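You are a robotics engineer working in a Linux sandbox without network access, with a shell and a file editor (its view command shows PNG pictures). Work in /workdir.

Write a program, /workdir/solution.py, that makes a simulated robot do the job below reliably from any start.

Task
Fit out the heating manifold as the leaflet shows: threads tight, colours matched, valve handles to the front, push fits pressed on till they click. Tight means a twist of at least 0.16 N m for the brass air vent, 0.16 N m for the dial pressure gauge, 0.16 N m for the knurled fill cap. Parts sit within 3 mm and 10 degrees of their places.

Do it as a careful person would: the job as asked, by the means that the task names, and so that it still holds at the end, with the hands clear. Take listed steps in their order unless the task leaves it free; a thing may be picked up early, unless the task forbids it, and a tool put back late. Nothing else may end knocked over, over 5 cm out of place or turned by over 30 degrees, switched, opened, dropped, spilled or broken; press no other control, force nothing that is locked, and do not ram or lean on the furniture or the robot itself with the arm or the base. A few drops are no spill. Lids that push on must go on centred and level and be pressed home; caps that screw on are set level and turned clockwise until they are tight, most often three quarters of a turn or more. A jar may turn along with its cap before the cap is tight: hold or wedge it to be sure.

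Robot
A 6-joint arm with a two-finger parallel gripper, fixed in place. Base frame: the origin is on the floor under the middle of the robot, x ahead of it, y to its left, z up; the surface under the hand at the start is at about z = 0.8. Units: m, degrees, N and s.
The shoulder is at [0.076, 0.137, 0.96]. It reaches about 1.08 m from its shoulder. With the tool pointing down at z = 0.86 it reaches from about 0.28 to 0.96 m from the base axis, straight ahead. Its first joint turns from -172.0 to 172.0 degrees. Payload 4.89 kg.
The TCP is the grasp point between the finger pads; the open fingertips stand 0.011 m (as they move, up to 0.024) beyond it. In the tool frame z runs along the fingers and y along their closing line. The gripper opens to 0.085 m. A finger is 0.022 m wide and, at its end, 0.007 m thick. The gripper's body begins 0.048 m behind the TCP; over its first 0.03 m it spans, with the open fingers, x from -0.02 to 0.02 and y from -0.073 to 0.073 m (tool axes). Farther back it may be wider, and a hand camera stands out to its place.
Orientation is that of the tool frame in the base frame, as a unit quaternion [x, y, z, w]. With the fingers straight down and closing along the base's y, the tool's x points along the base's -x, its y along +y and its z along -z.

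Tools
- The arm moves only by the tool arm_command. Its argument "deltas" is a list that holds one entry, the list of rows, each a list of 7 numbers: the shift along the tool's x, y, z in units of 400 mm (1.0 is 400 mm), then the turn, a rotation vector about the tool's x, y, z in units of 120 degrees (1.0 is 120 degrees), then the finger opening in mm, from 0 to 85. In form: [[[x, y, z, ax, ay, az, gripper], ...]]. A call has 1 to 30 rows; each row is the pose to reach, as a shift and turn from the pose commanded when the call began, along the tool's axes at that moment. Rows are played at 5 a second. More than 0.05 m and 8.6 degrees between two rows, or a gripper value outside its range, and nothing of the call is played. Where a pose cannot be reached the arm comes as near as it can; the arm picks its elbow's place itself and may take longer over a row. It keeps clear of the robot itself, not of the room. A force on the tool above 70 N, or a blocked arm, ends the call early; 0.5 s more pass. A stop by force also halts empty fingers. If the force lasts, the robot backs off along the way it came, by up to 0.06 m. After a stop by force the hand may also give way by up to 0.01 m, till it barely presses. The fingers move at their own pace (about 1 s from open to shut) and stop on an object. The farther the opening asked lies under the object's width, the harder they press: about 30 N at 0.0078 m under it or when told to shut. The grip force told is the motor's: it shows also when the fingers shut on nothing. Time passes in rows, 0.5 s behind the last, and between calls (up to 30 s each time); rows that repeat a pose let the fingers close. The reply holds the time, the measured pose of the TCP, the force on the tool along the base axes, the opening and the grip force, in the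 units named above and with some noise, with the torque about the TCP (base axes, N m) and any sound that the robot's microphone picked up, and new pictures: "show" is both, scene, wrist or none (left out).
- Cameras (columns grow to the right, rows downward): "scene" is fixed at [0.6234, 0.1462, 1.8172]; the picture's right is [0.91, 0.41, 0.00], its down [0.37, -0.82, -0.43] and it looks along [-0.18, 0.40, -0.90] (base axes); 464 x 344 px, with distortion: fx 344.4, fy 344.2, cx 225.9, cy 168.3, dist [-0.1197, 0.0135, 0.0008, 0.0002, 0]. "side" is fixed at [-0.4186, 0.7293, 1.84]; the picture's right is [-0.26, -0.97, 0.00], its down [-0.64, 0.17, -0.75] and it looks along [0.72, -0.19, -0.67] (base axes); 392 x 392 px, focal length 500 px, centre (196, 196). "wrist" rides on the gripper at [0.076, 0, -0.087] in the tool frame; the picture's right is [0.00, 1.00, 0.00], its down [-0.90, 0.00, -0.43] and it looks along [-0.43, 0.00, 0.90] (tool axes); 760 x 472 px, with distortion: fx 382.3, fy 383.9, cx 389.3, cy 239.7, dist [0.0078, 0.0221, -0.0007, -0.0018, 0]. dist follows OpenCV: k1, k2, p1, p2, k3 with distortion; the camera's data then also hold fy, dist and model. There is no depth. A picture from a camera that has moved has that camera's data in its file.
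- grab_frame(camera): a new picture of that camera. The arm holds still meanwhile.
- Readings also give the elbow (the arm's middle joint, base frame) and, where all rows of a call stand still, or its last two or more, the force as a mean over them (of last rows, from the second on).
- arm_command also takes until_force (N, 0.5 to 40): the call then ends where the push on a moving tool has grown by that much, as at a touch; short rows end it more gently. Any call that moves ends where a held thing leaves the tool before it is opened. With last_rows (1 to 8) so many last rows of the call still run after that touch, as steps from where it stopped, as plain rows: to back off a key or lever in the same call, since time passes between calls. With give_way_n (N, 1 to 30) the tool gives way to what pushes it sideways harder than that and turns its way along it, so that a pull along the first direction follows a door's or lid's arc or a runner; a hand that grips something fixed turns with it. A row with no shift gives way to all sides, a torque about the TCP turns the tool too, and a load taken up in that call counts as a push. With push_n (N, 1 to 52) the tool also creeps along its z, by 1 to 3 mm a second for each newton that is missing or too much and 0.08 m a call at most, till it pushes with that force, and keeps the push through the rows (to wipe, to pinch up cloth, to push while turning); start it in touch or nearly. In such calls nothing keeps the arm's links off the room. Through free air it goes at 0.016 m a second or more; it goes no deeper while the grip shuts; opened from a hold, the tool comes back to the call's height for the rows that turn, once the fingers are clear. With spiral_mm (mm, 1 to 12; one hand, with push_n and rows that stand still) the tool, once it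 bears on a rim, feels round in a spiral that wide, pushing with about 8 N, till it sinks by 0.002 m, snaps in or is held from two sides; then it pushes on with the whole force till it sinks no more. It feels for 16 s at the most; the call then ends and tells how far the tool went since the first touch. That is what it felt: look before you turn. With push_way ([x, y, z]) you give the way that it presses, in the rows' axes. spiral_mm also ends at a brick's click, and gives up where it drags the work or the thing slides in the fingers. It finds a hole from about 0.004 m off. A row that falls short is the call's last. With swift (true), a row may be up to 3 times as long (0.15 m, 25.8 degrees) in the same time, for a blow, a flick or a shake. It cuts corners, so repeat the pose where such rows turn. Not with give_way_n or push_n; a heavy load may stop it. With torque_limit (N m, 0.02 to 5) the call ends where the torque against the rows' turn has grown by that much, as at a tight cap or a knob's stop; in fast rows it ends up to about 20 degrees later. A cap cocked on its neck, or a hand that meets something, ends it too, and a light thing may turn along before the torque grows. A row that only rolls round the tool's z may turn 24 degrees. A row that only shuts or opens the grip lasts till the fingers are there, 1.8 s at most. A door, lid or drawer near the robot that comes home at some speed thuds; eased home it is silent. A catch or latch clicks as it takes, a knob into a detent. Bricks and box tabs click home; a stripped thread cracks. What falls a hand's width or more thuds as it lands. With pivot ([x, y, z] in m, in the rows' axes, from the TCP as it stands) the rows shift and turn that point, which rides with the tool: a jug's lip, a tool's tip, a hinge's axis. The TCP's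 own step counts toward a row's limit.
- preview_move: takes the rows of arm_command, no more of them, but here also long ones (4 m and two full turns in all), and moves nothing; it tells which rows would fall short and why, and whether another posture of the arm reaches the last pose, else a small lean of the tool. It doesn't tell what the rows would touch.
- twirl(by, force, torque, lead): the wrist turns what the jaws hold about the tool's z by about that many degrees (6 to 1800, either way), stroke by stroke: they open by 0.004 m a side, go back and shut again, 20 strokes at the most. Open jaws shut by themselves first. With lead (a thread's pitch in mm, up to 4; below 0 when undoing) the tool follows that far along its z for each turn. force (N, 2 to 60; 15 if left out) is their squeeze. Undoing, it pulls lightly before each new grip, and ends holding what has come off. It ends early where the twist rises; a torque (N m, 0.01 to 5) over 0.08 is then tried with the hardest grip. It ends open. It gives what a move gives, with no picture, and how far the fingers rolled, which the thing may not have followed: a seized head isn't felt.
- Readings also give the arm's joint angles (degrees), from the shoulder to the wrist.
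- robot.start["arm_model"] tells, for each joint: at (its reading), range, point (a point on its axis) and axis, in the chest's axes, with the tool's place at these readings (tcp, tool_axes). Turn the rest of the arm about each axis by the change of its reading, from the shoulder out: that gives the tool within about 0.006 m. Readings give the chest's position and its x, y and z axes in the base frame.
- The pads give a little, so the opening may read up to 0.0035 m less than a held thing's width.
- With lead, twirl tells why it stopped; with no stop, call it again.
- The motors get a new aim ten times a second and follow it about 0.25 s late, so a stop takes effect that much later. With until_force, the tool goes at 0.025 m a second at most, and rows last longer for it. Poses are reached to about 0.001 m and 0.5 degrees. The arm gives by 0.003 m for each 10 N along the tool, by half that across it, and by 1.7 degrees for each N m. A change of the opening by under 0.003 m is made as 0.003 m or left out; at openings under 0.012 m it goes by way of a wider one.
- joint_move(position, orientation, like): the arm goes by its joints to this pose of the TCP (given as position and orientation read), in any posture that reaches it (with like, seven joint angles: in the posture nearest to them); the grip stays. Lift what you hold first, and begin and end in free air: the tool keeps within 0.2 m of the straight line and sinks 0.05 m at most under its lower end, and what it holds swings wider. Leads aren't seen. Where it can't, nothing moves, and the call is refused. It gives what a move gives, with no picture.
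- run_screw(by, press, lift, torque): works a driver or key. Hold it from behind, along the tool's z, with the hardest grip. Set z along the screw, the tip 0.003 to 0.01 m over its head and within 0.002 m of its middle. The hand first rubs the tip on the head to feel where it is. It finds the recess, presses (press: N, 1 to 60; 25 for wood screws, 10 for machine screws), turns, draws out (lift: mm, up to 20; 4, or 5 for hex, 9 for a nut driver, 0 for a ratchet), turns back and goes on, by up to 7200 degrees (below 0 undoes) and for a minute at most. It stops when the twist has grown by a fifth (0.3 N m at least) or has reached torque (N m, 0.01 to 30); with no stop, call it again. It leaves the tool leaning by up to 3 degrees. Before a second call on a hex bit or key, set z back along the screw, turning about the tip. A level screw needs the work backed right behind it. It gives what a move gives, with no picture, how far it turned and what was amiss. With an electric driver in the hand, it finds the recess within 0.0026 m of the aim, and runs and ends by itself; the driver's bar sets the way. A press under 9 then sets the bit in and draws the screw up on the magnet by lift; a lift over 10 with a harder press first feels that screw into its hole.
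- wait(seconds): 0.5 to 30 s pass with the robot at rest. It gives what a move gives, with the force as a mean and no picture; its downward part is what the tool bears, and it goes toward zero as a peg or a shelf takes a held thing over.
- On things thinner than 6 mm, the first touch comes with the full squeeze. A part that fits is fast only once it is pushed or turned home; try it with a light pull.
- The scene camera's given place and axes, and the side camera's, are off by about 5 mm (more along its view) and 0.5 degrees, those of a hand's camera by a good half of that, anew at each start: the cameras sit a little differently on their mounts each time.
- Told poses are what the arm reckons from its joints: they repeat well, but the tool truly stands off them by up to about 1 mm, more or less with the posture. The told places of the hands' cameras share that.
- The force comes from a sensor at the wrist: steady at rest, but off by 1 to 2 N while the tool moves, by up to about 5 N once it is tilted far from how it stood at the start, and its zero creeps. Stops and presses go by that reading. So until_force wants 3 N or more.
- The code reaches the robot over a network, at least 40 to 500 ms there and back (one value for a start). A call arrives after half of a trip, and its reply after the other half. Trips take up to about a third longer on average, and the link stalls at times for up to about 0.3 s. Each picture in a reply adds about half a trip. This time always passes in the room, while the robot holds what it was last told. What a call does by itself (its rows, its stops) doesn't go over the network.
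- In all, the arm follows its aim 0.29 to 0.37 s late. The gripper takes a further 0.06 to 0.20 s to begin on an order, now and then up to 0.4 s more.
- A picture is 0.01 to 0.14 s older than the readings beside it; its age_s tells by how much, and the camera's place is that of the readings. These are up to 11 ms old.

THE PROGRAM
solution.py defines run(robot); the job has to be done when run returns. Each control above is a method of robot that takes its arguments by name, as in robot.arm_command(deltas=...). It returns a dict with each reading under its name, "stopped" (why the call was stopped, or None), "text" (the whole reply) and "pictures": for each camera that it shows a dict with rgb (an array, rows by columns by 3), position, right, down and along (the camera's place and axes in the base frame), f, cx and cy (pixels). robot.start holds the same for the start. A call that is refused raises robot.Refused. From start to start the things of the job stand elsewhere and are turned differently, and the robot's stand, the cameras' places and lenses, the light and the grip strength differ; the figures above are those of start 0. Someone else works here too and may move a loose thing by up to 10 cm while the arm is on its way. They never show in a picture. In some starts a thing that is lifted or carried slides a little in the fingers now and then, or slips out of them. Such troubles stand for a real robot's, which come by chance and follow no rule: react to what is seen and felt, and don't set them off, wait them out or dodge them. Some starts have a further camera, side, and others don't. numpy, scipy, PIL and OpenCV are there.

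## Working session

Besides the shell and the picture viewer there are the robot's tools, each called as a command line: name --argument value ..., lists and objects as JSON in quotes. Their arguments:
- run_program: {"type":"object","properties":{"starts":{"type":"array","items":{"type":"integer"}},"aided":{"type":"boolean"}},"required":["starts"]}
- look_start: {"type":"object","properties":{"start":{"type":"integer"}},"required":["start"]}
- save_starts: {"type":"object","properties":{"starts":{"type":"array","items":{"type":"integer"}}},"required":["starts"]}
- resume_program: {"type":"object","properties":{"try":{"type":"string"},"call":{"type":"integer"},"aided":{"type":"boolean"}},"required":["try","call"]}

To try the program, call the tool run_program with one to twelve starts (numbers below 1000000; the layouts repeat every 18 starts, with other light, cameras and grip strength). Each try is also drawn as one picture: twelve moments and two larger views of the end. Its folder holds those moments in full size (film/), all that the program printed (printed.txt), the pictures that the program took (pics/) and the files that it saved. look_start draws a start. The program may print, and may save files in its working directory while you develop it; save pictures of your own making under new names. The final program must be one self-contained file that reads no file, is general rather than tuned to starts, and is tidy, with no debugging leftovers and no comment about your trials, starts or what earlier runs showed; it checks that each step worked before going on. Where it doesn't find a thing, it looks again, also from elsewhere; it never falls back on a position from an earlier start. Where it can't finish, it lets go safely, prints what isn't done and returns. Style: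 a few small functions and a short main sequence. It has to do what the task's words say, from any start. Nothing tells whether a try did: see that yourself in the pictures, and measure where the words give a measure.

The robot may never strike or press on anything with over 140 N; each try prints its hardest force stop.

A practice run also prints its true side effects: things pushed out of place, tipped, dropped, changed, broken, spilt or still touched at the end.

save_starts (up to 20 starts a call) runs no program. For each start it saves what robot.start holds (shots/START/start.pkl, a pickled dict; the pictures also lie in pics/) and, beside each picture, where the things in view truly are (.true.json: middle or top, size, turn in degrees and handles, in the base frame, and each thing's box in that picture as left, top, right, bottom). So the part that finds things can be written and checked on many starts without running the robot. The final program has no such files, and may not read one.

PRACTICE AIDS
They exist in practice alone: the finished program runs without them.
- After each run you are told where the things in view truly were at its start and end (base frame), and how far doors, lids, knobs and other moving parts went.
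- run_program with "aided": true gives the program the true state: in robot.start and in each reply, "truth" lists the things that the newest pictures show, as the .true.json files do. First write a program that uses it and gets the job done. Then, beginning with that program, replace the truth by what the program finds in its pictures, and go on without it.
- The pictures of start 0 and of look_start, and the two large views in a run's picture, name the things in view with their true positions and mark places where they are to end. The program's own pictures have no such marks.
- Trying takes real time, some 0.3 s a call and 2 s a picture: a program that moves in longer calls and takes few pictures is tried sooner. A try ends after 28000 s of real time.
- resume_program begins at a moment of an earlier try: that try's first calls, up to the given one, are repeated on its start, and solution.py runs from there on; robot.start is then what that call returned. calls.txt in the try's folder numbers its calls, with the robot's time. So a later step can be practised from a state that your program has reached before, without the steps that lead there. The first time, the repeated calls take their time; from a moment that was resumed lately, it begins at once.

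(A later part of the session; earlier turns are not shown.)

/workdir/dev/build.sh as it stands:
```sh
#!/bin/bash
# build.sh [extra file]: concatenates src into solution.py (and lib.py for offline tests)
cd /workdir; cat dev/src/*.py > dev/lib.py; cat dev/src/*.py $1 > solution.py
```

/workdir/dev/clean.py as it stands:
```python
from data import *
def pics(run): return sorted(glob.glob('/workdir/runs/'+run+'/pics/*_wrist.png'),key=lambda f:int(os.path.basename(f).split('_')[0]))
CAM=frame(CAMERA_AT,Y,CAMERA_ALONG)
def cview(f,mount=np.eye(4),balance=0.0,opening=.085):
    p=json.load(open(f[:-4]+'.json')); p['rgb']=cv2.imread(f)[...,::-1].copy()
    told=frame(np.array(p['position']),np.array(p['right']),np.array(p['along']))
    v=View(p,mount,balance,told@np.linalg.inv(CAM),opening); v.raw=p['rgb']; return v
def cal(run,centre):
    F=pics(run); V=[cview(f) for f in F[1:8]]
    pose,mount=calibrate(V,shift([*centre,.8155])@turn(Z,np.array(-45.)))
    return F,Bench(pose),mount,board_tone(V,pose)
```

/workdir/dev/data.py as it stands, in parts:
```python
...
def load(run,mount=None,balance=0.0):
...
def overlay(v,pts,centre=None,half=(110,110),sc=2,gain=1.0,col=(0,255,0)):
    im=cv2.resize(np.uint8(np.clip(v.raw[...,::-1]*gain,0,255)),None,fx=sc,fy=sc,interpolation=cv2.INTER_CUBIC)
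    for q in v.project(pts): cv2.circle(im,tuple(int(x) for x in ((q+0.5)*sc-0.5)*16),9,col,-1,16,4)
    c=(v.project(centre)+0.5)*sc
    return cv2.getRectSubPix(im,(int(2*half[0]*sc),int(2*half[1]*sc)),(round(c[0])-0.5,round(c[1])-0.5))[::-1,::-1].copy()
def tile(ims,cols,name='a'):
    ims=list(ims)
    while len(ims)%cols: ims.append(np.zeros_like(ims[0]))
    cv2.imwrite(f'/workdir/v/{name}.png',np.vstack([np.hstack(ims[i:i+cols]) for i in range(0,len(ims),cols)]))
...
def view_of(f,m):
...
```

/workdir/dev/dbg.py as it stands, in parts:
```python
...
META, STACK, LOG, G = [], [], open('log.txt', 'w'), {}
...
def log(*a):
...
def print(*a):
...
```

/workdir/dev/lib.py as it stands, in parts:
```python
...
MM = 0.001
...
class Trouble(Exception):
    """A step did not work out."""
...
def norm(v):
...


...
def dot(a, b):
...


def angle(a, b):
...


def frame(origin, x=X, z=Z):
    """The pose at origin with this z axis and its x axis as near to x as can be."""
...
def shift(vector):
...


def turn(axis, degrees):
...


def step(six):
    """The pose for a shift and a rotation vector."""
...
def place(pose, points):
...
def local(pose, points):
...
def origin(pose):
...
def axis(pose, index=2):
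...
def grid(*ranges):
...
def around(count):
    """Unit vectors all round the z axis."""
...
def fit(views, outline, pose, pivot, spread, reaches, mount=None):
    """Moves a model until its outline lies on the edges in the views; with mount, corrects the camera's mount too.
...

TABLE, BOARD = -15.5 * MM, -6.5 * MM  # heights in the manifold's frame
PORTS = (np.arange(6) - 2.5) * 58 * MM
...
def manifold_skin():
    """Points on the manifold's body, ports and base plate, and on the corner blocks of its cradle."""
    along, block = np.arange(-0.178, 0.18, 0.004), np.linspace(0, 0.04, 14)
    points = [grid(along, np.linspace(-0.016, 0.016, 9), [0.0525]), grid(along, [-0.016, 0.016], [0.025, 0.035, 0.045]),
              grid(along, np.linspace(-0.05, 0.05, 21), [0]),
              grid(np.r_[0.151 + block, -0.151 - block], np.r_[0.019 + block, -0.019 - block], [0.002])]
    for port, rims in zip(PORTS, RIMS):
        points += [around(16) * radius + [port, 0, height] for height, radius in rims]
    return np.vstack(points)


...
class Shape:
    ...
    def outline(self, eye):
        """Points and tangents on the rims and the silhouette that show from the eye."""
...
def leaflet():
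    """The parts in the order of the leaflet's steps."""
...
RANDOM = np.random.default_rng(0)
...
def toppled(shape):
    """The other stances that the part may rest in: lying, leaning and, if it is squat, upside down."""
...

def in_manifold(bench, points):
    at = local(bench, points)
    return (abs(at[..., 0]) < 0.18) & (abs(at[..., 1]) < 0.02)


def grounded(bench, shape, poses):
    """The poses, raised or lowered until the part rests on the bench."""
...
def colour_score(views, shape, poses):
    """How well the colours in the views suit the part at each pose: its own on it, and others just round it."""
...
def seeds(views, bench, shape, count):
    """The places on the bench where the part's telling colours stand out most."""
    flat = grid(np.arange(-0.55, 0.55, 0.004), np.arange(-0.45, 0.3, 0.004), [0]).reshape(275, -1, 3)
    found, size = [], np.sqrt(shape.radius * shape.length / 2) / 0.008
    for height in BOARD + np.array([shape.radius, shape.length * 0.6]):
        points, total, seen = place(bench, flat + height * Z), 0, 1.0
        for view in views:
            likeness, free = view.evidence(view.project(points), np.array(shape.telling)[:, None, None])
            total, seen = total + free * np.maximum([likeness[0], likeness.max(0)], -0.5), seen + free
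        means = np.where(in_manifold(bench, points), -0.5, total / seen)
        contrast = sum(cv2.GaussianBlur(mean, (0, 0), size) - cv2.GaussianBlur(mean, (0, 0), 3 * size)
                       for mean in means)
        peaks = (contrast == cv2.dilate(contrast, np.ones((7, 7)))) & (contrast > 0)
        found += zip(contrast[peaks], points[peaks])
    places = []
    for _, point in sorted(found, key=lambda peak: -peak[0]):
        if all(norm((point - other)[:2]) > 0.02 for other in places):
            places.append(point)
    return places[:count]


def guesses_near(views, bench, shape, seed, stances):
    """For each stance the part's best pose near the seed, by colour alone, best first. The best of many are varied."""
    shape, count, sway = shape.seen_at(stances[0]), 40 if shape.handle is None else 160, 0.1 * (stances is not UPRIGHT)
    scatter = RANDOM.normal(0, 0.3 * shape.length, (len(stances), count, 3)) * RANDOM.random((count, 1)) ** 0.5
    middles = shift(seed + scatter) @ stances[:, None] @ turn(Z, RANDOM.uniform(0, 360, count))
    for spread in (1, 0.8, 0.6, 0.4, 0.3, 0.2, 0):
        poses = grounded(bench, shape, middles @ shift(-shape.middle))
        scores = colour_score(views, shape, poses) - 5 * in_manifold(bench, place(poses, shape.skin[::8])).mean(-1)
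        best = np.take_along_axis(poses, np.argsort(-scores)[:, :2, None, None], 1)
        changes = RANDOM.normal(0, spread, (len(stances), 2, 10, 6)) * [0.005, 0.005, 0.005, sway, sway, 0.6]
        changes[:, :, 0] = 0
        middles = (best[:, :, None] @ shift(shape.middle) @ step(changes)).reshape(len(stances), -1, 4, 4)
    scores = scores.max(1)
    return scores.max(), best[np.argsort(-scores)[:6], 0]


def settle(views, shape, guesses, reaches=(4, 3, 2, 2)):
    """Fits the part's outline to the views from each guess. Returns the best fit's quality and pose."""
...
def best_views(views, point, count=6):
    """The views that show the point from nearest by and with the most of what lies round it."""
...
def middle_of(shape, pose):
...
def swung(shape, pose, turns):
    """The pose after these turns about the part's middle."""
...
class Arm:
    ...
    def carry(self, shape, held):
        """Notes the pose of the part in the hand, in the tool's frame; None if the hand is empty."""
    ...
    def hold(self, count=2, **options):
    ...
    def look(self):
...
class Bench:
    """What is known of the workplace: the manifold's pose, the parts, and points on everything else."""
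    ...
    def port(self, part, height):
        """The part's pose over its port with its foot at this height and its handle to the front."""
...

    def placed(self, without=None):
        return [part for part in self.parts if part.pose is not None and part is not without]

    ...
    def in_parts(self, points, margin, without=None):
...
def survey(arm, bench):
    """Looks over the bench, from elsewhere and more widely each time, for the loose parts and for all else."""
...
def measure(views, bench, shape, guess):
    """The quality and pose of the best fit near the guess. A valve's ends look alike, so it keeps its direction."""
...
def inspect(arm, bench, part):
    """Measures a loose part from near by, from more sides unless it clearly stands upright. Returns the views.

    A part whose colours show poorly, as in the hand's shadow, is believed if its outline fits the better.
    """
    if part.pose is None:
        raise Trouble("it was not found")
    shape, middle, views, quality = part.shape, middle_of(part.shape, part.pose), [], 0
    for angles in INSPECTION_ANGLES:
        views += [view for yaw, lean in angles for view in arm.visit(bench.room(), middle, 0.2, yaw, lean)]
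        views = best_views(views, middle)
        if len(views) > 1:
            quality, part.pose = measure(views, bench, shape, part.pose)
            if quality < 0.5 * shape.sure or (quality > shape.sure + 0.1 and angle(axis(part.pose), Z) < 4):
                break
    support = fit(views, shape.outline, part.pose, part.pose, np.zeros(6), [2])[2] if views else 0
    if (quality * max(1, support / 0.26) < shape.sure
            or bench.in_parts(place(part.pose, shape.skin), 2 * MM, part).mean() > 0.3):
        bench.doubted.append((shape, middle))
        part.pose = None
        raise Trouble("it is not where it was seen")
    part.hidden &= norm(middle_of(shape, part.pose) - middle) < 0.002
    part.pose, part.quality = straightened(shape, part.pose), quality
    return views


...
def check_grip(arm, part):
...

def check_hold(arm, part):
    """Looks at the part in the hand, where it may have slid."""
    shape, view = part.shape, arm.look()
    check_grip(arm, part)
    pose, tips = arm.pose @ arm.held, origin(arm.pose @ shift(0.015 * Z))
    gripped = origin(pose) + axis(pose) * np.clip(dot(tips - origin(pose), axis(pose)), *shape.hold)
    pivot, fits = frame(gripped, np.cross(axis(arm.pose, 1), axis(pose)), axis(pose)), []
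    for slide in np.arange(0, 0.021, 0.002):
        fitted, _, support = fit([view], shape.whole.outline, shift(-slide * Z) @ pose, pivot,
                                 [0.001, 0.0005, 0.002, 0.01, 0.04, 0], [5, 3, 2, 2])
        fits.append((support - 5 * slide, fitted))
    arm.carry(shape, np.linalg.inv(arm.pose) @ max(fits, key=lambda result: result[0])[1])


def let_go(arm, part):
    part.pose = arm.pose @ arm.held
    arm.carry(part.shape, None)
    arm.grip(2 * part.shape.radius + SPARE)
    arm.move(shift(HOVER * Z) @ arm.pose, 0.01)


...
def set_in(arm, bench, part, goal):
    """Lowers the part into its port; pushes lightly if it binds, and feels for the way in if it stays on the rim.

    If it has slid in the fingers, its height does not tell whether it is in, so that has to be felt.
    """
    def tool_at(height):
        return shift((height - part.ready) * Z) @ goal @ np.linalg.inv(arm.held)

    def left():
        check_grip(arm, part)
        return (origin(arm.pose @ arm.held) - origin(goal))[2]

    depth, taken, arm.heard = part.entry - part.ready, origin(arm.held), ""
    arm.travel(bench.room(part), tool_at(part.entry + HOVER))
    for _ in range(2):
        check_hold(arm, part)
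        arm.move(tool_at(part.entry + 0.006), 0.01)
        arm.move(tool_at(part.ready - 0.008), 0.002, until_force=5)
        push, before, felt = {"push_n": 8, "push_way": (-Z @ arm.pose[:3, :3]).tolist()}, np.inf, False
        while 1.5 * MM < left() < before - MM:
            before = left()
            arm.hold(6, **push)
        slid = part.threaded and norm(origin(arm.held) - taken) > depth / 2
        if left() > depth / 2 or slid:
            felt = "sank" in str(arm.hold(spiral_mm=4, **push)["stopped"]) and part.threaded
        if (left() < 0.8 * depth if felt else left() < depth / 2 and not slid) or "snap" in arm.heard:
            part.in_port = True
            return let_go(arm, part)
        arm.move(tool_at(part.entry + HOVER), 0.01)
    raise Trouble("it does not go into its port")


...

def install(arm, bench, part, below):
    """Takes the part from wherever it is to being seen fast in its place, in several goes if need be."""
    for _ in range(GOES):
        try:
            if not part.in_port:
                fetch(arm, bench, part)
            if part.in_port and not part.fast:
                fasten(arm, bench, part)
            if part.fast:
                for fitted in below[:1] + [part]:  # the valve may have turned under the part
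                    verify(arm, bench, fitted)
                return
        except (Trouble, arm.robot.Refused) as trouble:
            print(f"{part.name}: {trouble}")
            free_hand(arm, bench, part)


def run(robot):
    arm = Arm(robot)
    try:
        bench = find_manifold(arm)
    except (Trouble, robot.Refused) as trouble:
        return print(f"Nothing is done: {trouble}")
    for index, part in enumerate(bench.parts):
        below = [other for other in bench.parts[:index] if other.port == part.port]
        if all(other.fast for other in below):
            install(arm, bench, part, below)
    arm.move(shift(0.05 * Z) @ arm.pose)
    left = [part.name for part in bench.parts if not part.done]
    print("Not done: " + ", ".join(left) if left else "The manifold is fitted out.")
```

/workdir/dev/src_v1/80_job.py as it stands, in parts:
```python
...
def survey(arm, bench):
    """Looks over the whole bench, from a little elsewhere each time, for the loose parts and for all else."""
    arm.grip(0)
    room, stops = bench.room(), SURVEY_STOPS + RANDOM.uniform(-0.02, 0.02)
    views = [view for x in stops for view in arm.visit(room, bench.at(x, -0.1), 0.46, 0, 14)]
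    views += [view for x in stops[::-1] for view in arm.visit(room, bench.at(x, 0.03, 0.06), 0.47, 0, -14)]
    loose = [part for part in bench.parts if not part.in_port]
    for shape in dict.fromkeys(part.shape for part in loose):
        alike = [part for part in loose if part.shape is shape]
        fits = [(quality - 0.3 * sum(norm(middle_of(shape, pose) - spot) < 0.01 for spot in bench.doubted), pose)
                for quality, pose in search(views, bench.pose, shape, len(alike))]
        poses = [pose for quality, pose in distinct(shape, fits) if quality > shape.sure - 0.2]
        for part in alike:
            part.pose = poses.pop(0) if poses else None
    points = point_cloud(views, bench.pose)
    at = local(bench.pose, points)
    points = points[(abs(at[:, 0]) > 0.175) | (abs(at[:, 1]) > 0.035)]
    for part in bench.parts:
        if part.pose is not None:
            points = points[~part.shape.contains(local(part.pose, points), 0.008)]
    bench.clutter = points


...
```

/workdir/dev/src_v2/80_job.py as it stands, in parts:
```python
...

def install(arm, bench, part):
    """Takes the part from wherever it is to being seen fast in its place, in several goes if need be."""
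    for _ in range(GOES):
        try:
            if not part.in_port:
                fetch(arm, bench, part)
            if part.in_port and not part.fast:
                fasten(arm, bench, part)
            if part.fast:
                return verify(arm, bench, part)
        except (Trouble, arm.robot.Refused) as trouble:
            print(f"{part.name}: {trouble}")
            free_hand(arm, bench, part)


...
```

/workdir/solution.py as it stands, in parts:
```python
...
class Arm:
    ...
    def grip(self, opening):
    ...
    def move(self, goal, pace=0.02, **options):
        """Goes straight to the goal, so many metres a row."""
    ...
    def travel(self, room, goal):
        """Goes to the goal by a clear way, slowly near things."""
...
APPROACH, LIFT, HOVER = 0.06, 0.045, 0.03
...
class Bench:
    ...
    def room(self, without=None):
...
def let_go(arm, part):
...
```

```bash
cd /workdir/dev; cp -r src src_v2; python3 - <<'E'
import re
def sub(f,a,b):
    s=open(f).read(); assert s.count(a)==1,(f,a,s.count(a)); open(f,'w').write(s.replace(a,b))
J='src/80_job.py'
s=open(J).read()
a=s.index('def check_hold'); b=s.index('def let_go')
sub(J,s[a:b],'''def check_hold(arm, part):
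    """Looks at the part in the hand, where it may have slid or swivelled; the fingers keep it centred between them."""
    shape, view, across = part.shape.whole, arm.look(), axis(arm.pose, 1)
    check_grip(arm, part)
    pose, tips = arm.pose @ arm.held, origin(arm.pose @ shift(0.015 * Z))
    gripped = origin(pose) + axis(pose) * np.clip(dot(tips - origin(pose), axis(pose)), *shape.hold)
    pivot, fits = frame(gripped, np.cross(across, axis(pose)), axis(pose)), []
    for slide, side, tilt in grid(np.arange(-2, 21, 2) * MM, [-MM, 0, MM], [-2.5, 0, 2.5]):
        guess = shift(side * across - slide * Z) @ pivot @ turn(Y, tilt) @ np.linalg.inv(pivot) @ pose
        fitted, _, support = fit([view], shape.outline, guess, pivot, [MM, MM / 2, 2 * MM, 0.01, 0.04, 0], [5, 3, 2, 2])
        moved = middle_of(shape, fitted) - middle_of(shape, pose)
        rarity = 4 * abs(moved[2]) + min(17 * abs(moved[2]), 0.05) + 0.01 * angle(axis(fitted), axis(pose))
        fits.append((support + 0.15 * colour_score([view], shape, fitted) - rarity,
                     shift(-across * dot(across, moved)) @ fitted))
    arm.carry(shape, np.linalg.inv(arm.pose) @ max(fits, key=lambda result: result[0])[1])


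''')
E
grep -n "guesses_near\|def measure\|def search" src/*.py; cat > t46.py <<'E'
from clean import *
import lib
np.set_printoptions(precision=2)
F,B,mount,bal=cal('020_start139',(.562,.563))
part=B.parts[5]; shape=part.shape
V=[cview(f,mount,bal) for f in F[127:132]]
guess=swung(shape,B.port(part,part.seat),turn(X,np.array(180)))
mid=middle_of(shape,guess)
def floating(views,shape,seed,stances,count):
    scatter = RANDOM.normal(0, 0.3 * shape.length, (len(stances), count, 3)) * RANDOM.random((count, 1)) ** 0.5
    middles = shift(seed + scatter) @ stances[:, None] @ turn(Z, RANDOM.uniform(0, 360, count))
    for spread in (1, 0.8, 0.6, 0.4, 0.3, 0.2, 0):
        poses = middles @ shift(-shape.middle)
        scores = colour_score(views, shape, poses)
        best = np.take_along_axis(poses, np.argsort(-scores)[:, :2, None, None], 1)
        changes = RANDOM.normal(0, spread, (len(stances), 2, 10, 6)) * [0.005, 0.005, 0.005, .1, .1, 0.6]
        changes[:, :, 0] = 0
        middles = (best[:, :, None] @ shift(shape.middle) @ step(changes)).reshape(len(stances), -1, 4, 4)
    scores = scores.max(1)
    return scores.max(), best[np.argsort(-scores)[:6], 0]
ims=[]
for n in (2,5):
    W=best_views(V[:n],mid)
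    for k in range(3):
        t=time.time(); sc,G=floating(W,shape,mid,toppled(shape),160); q,p=settle(W,shape,G); q,p=settle(W,shape,[settle(W, shape, [p, *swung(shape, p, turn(around(4), 12))])[1]])
        print(n,len(W),'col %.2f q %.2f'%(sc,q),local(B.pose,middle_of(shape,p)[None])[0]*1e3,axis(p)@B.pose[:3,:3],axis(p,0)@B.pose[:3,:3],'support %.2f'%fit(W,shape.outline,p,p,np.zeros(6),[2])[2],'%.1f s'%(time.time()-t))
tile([overlay(v,place(p,shape.outline(local(p,origin(v.camera)[None])[0])[0]),middle_of(shape,p),(70,80),1.6,1.2) for v in V],5)
E
cat src/*.py > lib.py; OMP_NUM_THREADS=1 python3 -u t46.py
```

```text
src/45_find.py:116:def guesses_near(views, bench, shape, seed, stances):
src/80_job.py:64:def measure_manifold(arm, rough):
src/80_job.py:91:def search(views, bench, shape, count, hints):
src/80_job.py:101:        fits += [settle(near, shape, guesses_near(near, bench.pose, shape, seed, UPRIGHT)[1]) for near, seed in spots]
src/80_job.py:103:        rest = [(*guesses_near(near, bench.pose, shape, seed, toppled(shape)), near) for near, seed in spots]
src/80_job.py:132:def measure(views, bench, shape, guess):
src/80_job.py:135:    guesses = [guesses_near(views, bench.pose, shape, middle, some)[1] for some in (stances, toppled(shape))]
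2 2 col 1.45 q 1.12 [48.68  4.16 96.29] [0.62 0.11 0.78] [ 0.1  -0.99  0.07] support 0.51 0.7 s
2 2 col 0.98 q 0.62 [42.31  7.14 78.82] [0.65 0.24 0.72] [ 0.24 -0.97  0.11] support 0.25 0.5 s
2 2 col 1.00 q 0.51 [39.69  1.67 90.97] [-0.52  0.85 -0.07] [-0.47 -0.36 -0.81] support 0.13 0.5 s
5 5 col 1.23 q 1.00 [48.98  4.1  95.7 ] [0.62 0.12 0.78] [ 0.08 -0.99  0.08] support 0.48 1.4 s
5 5 col 1.21 q 1.02 [48.52  4.22 96.13] [0.63 0.1  0.77] [ 0.1  -0.99  0.05] support 0.50 1.2 s
5 5 col 1.32 q 1.03 [48.53  4.22 96.1 ] [0.63 0.1  0.77] [ 0.1  -0.99  0.05] support 0.50 1.2 s
```

View /workdir/v/a.png

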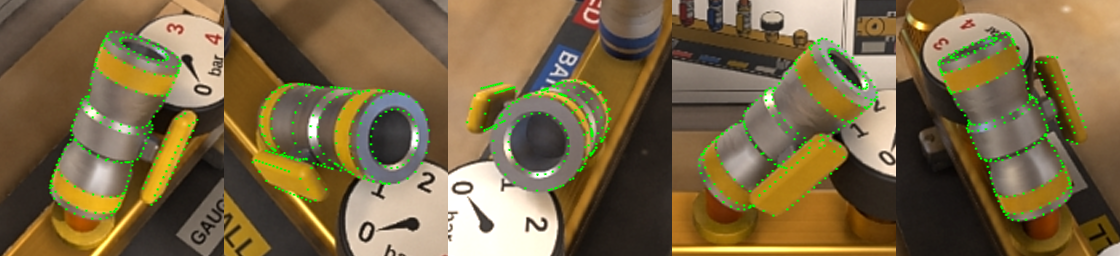

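```bash
cd /workdir/dev; python3 - <<'E'
def sub(f,a,b):
    s=open(f).read(); assert s.count(a)==1,(f,a,s.count(a)); open(f,'w').write(s.replace(a,b))
J='src/80_job.py'; Fd='src/45_find.py'
sub(Fd,'''def guesses_near(views, bench, shape, seed, stances):
    """For each stance the part's best pose near the seed, by colour alone, best first. The best of many are varied."""
''','''def guesses_near(views, bench, shape, seed, stances):
    """For each stance the part's best pose near the seed, by colour alone, best first. The best of many are varied.

    The part rests on the bench, unless the seed is on the manifold, where it may be caught at any height.
    """
''')
sub(Fd,'''        poses = grounded(bench, shape, middles @ shift(-shape.middle))
        scores = colour_score(views, shape, poses) - 5 * in_manifold(bench, place(poses, shape.skin[::8])).mean(-1)
''','''        poses = middles @ shift(-shape.middle)
        poses = poses if over_manifold(bench, seed) else grounded(bench, shape, poses)
        scores = colour_score(views, shape, poses) - 5 * in_manifold(bench, place(poses, shape.skin[::8])).mean(-1)
''')
sub(Fd,'''def in_manifold(bench, points):
    at = local(bench, points)
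    return (abs(at[..., 0]) < 0.18) & (abs(at[..., 1]) < 0.02)
''','''def over_manifold(bench, points):
    at = (points - origin(bench)) @ bench[:3, :3]
    return (abs(at[..., 0]) < 0.18) & (abs(at[..., 1]) < 0.02)


def in_manifold(bench, points):
    return over_manifold(bench, points) & (points[..., 2] < origin(bench)[2] + BODY_TOP)
''')
sub(Fd,"means = np.where(in_manifold(bench, points), -0.5, total / seen)","means = np.where(over_manifold(bench, points), -0.5, total / seen)")
M='src/30_manifold.py'
sub(M,"TABLE, BOARD = -15.5 * MM, -6.5 * MM  # heights in the manifold's frame","TABLE, BOARD, BODY_TOP = -15.5 * MM, -6.5 * MM, 52.5 * MM  # heights in the manifold's frame")
sub(M,"""    points = [grid(along, np.linspace(-0.016, 0.016, 9), [0.0525]), grid(along, [-0.016, 0.016], [0.025, 0.035, 0.045]),
              grid(along, np.linspace(-0.05, 0.05, 21), [0]),
""","""    points = [grid(along, np.linspace(-0.016, 0.016, 9), [BODY_TOP]), grid(along, np.linspace(-0.05, 0.05, 21), [0]),
              grid(along, [-0.016, 0.016], [0.025, 0.035, 0.045]),
""")
sub(J,'''    if (quality * max(1, support / 0.26) < shape.sure
            or bench.in_parts(place(part.pose, shape.skin), 2 * MM, part).mean() > 0.3):
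''','''    skin = place(part.pose, shape.skin)
    if (quality * max(1, support / 0.26) < shape.sure
            or (bench.in_parts(skin, 2 * MM, part) | in_manifold(bench.pose, skin)).mean() > 0.3):
''')
sub(J,'''    if part.pose is None:
        raise Trouble("it was not found")
    shape, middle, views''','''    shape, middle, views''')
sub(J,'''        raise Trouble("it is not where it was seen")''','''        raise Trouble("it is not where it was looked for")''')
sub(J,'''    if part.pose is None:
        survey(arm, bench)
    views''','''    if part.pose is None:
        survey(arm, bench)
    if part.pose is None:  # it is nowhere on the bench, so it may be caught at its port
        part.pose = bench.port(part, part.ready)
    views''')
sub(J,'''    If it has slid in the fingers, its height does not tell whether it is in, so that has to be felt.
''','''    If it has slid in the fingers, its height is no proof that it is in. That is then felt too, where the port is rigid.
''')
sub(J,'''        slid = part.threaded and norm(origin(arm.held) - taken) > depth / 2
        if left() > depth / 2 or slid:
            felt = "sank" in str(arm.hold(spiral_mm=4, **push)["stopped"]) and part.threaded
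        if (left() < 0.8 * depth if felt else left() < depth / 2 and not slid) or "snap" in arm.heard:
''','''        slid = rigid and norm(origin(arm.held) - taken) > min(depth / 2, 3.5 * MM)
        felt = (left() > depth / 2 or slid) and "sank" in str(arm.hold(spiral_mm=4, **push)["stopped"])
        if left() < depth / 2 + felt * 1.5 * MM and (felt or not slid) or "snap" in arm.heard:
''')
sub(J,'''        push, before, felt = {"push_n": 8, "push_way": (-Z @ arm.pose[:3, :3]).tolist()}, np.inf, False
''','''        push, before = {"push_n": 8, "push_way": (-Z @ arm.pose[:3, :3]).tolist()}, np.inf
''')
sub(J,'''    depth, taken, arm.heard = part.entry - part.ready, origin(arm.held), ""
''','''    depth, rigid, taken, arm.heard = part.entry - part.ready, not bench.below(part), origin(arm.held), ""
''')
sub(J,'''    def placed(self, without=None):''','''    def below(self, part):
        """The parts that come before this one at its port, from the bottom up."""
        return [other for other in self.parts if other.port == part.port and other.seat < part.seat]

    def placed(self, without=None):''')
sub(J,"def install(arm, bench, part, below):","def install(arm, bench, part):")
sub(J,"for fitted in below[:1] + [part]:","for fitted in bench.below(part)[:1] + [part]:")
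sub(J,'''    for index, part in enumerate(bench.parts):
        below = [other for other in bench.parts[:index] if other.port == part.port]
        if all(other.fast for other in below):
            install(arm, bench, part, below)
''','''    for part in bench.parts:
        if all(other.fast for other in bench.below(part)):
            install(arm, bench, part)
''')
E
cat src/*.py > lib.py; cat > t47.py <<'E'
from data import *
from multiprocessing import Pool
np.set_printoptions(precision=2)
def judge(W,B,part):
    shape=part.shape; g=B.port(part,part.ready); W=best_views(W,middle_of(shape,g))
    if len(W)<2: return None
    q,p=measure(W,B,shape,g); s=fit(W,shape.outline,p,p,np.zeros(6),[2])[2]; skin=place(p,shape.skin)
    return q*max(1,s/.26)/shape.sure,(B.in_parts(skin,2*MM,part)|in_manifold(B.pose,skin)).mean(),local(B.pose,middle_of(shape,p)[None])[0]*1e3-[PORTS[part.port]*1e3,0,0],angle(axis(p),Z)
def one(d):
    meta=pickle.load(open(d+'/meta.pkl','rb')); F=sorted(glob.glob(d+'/pics/*_wrist.png'),key=lambda f:int(os.path.basename(f).split('_')[0]))[1:]
    out=[]; names=[p.name for p in leaflet()]
    ver=[(m,f) for m,f in zip(meta,F) if m['tag']=='verify']
    if len(ver)<20: return []
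    m0=ver[0][0]
    for k in range(12):
        B=Bench(m0['bench']); part=B.parts[k]
        for o in B.parts[:k]: o.pose=B.port(o,o.seat)
        if k==0: W=[view_of(f,{**m,'mount':m0['mount'],'balance':m0['balance']}) for m,f in zip(meta[:7],F)]
        else:
            j=max([i for i,(m,f) in enumerate(ver) if m['part']==names[k-1]],default=None)
            if j is None: continue
            W=[view_of(f,m) for m,f in ver[j-1:j+1]]; B.pose=ver[j][0]['bench']
        r=judge(W,B,part)
        if r: out.append((os.path.basename(d),part.name,*r))
    return out
if __name__=='__main__':
    D=sorted(glob.glob('/workdir/runs/016*'))+sorted(glob.glob('/workdir/runs/018*'))[:5]
    with Pool(2) as p: R=sum(p.map(one,D,1),[])
    for n in [p.name for p in leaflet()]:
        print(n,sorted([round(float(r[2]),2) for r in R if r[1]==n and r[3]<=.3])[::-1][:6])
    for r in R:
        if r[2]>.9 and r[3]<=.3: print(r)
E
time OMP_NUM_THREADS=1 timeout 570 python3 -u t47.py
```

```text
air vent [0.66, 0.62, 0.61]
pressure gauge []
fill cap [1.37, 0.93, 0.92, 0.9, 0.85, 0.84]
red valve []
blue valve [3.65, 3.4, 3.36, 3.24, 3.18, 3.12]
yellow valve [2.61, 2.39, 2.1, 2.07, 2.0, 1.99]
red tail [2.04, 1.82, 1.55, 1.37, 1.23, 0.93]
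blue tail [0.34, 0.33, 0.29, 0.28, 0.28, 0.27]
yellow tail [0.7, 0.44, 0.39, 0.38, 0.35, 0.31]
cap on the red tail [0.68, 0.64, 0.64, 0.63]
cap on the blue tail [0.68, 0.6, 0.6, 0.6, 0.59, 0.58]
cap on the yellow tail [0.69, 0.65, 0.63, 0.63, 0.63, 0.61]
('016_start75', 'fill cap', np.float64(0.9033356128897125), np.float64(0.0), array([-15.94, -15.58,  72.77]), np.float64(32.9049557405468))
('016_start75', 'blue valve', np.float64(2.95948703569208), np.float64(0.0), array([-0.33,  0.16, 87.84]), np.float64(0.7030127929645242))
('016_start75', 'yellow valve', np.float64(1.9803353794126373), np.float64(0.0), array([ 0.29,  0.61, 88.43]), np.float64(1.0701065678590422))
('016_start75', 'red tail', np.float64(1.22762682247068), np.float64(0.1), array([  0.73,  -1.18, 155.06]), np.float64(167.0075606221614))
('016_start77', 'blue valve', np.float64(3.645670236103686), np.float64(0.0), array([-0.25, -0.41, 87.62]), np.float64(0.35447685426713504))
('016_start77', 'yellow valve', np.float64(1.9816564133095589), np.float64(0.0), array([ 1.19,  1.31, 87.43]), np.float64(4.051235100972374))
('016_start79', 'blue valve', np.float64(2.555394515370899), np.float64(0.0), array([ 0.3 , -0.41, 88.69]), np.float64(0.9426480598196295))
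('016_start79', 'yellow valve', np.float64(1.8680675118646406), np.float64(0.0), array([ 0.78, -0.2 , 88.7 ]), np.float64(0.8762416196259101))
('016_start79', 'red tail', np.float64(1.3744119055502202), np.float64(0.1375), array([  0.45,  -0.57, 154.27]), np.float64(179.08954893388068))
('016_start81', 'fill cap', np.float64(1.3747863262862436), np.float64(0.0), array([-12.98, -12.19,  72.36]), np.float64(124.13506730814102))
('016_start81', 'blue valve', np.float64(2.5083615668165735), np.float64(0.0), array([-1.43,  0.25, 87.79]), np.float64(1.2723775249679845))
('016_start81', 'yellow valve', np.float64(2.0670210672431453), np.float64(0.0), array([-0.58,  0.  , 87.76]), np.float64(0.7260076846786937))
('016_start82', 'fill cap', np.float64(0.9170850497107946), np.float64(0.0), array([ -6.8 , -12.45,  70.25]), np.float64(52.38182725207004))
('016_start82', 'blue valve', np.float64(2.933529354790112), np.float64(0.0), array([ 1.18,  0.37, 87.53]), np.float64(0.5284676488338007))
('016_start82', 'yellow valve', np.float64(1.7268723138656352), np.float64(0.0), array([ 1.4 ,  0.49, 87.37]), np.float64(0.7390019724214555))
('016_start84', 'blue valve', np.float64(3.118075048551931), np.float64(0.0), array([ 0.04,  1.21, 88.03]), np.float64(0.8571619977658016))
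('016_start84', 'yellow valve', np.float64(2.3877705029804233), np.float64(0.0), array([ 0.47,  0.23, 87.88]), np.float64(0.8518249292531955))
('016_start84', 'red tail', np.float64(2.039852346708287), np.float64(0.25416666666666665), array([  0.17,   1.82, 143.32]), np.float64(1.6299636253906296))
('016_start85', 'blue valve', np.float64(3.363805766460595), np.float64(0.0), array([ 0.15, -0.08, 87.57]), np.float64(0.23541797398274322))
('016_start85', 'yellow valve', np.float64(2.608474878259524), np.float64(0.0), array([ 0.86,  0.42, 87.81]), np.float64(1.152995980529601))
('016_start85', 'red tail', np.float64(1.8235890832349229), np.float64(0.1375), array([  0.75,  -0.43, 153.58]), np.float64(177.05027298999084))
('016_start86', 'blue valve', np.float64(3.1772322334714964), np.float64(0.0), array([ 0.7 ,  0.32, 87.57]), np.float64(1.2820106909353517))
('016_start86', 'yellow valve', np.float64(2.001375074546996), np.float64(0.0), array([ 0.56, -0.7 , 87.86]), np.float64(0.8561670967078748))
('018_start111', 'blue valve', np.float64(3.2376768146766444), np.float64(0.0), array([-0.27,  0.38, 87.54]), np.float64(0.42039847176903106))
('018_start111', 'yellow valve', np.float64(2.102943215691364), np.float64(0.0), array([ 0.47,  0.47, 87.6 ]), np.float64(0.6644868697771549))
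('018_start112', 'blue valve', np.float64(3.06237384219428), np.float64(0.0), array([ 0.1 ,  0.18, 88.47]), np.float64(0.8430651619784614))
('018_start112', 'yellow valve', np.float64(1.6120809277300105), np.float64(0.0), array([-0.21,  1.36, 88.56]), np.float64(2.9985694202286286))
('018_start112', 'red tail', np.float64(0.9278112386742675), np.float64(0.1375), array([ -0.01,   0.94, 154.68]), np.float64(178.04173685592835))
('018_start113', 'fill cap', np.float64(0.9253447368789844), np.float64(0.0), array([-14.16,  -8.12,  70.08]), np.float64(41.83096336374493))
('018_start113', 'blue valve', np.float64(3.3970420983191283), np.float64(0.0), array([ 0.41,  0.16, 87.91]), np.float64(0.6796428393581201))
('018_start113', 'yellow valve', np.float64(1.9880838217622634), np.float64(0.0), array([ 0.49,  0.21, 88.55]), np.float64(0.8788111837151433))
('018_start117', 'blue valve', np.float64(2.539904588599333), np.float64(0.0), array([-0.58,  0.55, 88.77]), np.float64(1.1055377536636009))
('018_start117', 'yellow valve', np.float64(1.9290834373690948), np.float64(0.0), array([ 0.22, -0.07, 89.15]), np.float64(1.2546972705113717))
('018_start117', 'red tail', np.float64(1.5524455824316394), np.float64(0.0), array([-19.78, -17.5 , 130.76]), np.float64(51.42433996175405))
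real	2m41.462s
user	5m7.644s
sys	0m1.137s
```

```bash
cd /workdir/dev; python3 - <<'E'
s=open('t47.py').read()
s=s.replace("j=max([i for i,(m,f) in enumerate(ver) if m['part']==names[k-1]],default=None)","j=min([i+1 for i,(m,f) in enumerate(ver) if m['part']==names[k-1]],default=None)")
s=s.replace("if r[2]>.9 and r[3]<=.3: print(r)","if r[2]>.9 and r[3]<=.3: print(r[:2],'%.2f %.2f'%r[2:4],r[4],'%.0f'%r[5])")
open('t47.py','w').write(s)
E
time OMP_NUM_THREADS=1 timeout 570 python3 -u t47.py
```

```text
air vent [0.67, 0.66, 0.63, 0.62, 0.6, 0.59]
pressure gauge []
fill cap [1.45, 1.3, 0.99, 0.91, 0.9, 0.88]
red valve []
blue valve [0.56, 0.56, 0.48, 0.45, 0.43, 0.43]
yellow valve [0.76, 0.73, 0.66, 0.64, 0.62, 0.62]
red tail [0.96, 0.54, 0.52, 0.47, 0.47, 0.38]
blue tail [0.35, 0.28, 0.27, 0.27, 0.24, 0.19]
yellow tail [0.55, 0.5, 0.44, 0.38, 0.34, 0.27]
cap on the red tail [1.44, 0.55, 0.53, 0.46]
cap on the blue tail [0.69, 0.66, 0.65, 0.65, 0.61, 0.61]
cap on the yellow tail [0.75, 0.72, 0.68, 0.65, 0.63, 0.63]
('016_start75', 'fill cap') 0.90 0.00 [-15.94 -15.58  72.77] 33
('016_start77', 'cap on the red tail') 1.44 0.00 [-32.26  -2.25 182.34] 53
('016_start84', 'fill cap') 1.45 0.04 [-28.69 -17.67  76.9 ] 128
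('016_start85', 'fill cap') 0.91 0.00 [ -2.32 -15.35  73.8 ] 44
('016_start86', 'red tail') 0.96 0.00 [  2.07 -43.17 139.44] 6
('018_start111', 'fill cap') 1.30 0.00 [-16.1   -8.81  70.29] 126
('018_start117', 'fill cap') 0.99 0.00 [ -5.64 -11.63  67.49] 58
real	3m14.685s
user	6m15.859s
sys	0m1.282s
```

```bash
cd /workdir/dev; cat > fault.py <<'E'

# ======== practice only: faults at the ports, to try the recovery
_rng = np.random.default_rng()
FAULTS = dict(zip(['red valve', 'blue valve', 'yellow valve'], _rng.permutation(['slide aside', 'slide', 'perch'])))
FAULTS[_rng.choice(['fill cap', 'pressure gauge'])] = 'drop'
FAULTS[_rng.choice(['yellow tail', 'cap on the yellow tail'])] = _rng.choice(['drop', 'perch'])
_check_hold, _set_in, _install = check_hold, set_in, install
def check_hold(arm, part):
    _check_hold(arm, part)
    if STACK == ['set_in'] and str(FAULTS.get(part.name)).startswith('slide'):
        kind = FAULTS.pop(part.name); log('FAULT', part.name, kind)
        arm.carry(part.shape, np.linalg.inv(arm.pose) @ shift(-0.008 * Z + around(12)[_rng.integers(12)] * 0.0025 * (kind != 'slide')) @ arm.pose @ arm.held)
def set_in(arm, bench, part, goal):
    if FAULTS.get(part.name) not in ('perch', 'drop'): return _set_in(arm, bench, part, goal)
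    kind = FAULTS.pop(part.name); log('FAULT', part.name, kind)
    at = lambda h: shift((h - part.ready) * Z + off) @ goal @ np.linalg.inv(arm.held)
    off = axis(bench.pose, 0) * _rng.choice([-1, 1]) * (0.003 if kind == 'perch' else 0.002)
    arm.travel(bench.room(part), at(part.entry + HOVER))
    if kind == 'perch':
        arm.move(at(part.entry + 0.001), 0.004); part.in_port = True
        return let_go(arm, part)
    arm.move(at(part.entry + 0.012)); was = arm.opening
    arm.grip(was + 0.022); arm.move(at(part.entry + HOVER + 0.02)); arm.grip(was); check_grip(arm, part)
def install(arm, bench, part):
    if part.name != 'air vent' and not ('tail' in part.name and 'yellow' not in part.name): _install(arm, bench, part)
E
./build.sh 'dev/dbg.py dev/fault.py'; python3 -c "import ast;ast.parse(open('/workdir/solution.py').read())"; awk 'length>120' src/*.py
```

```text
(no output)
```

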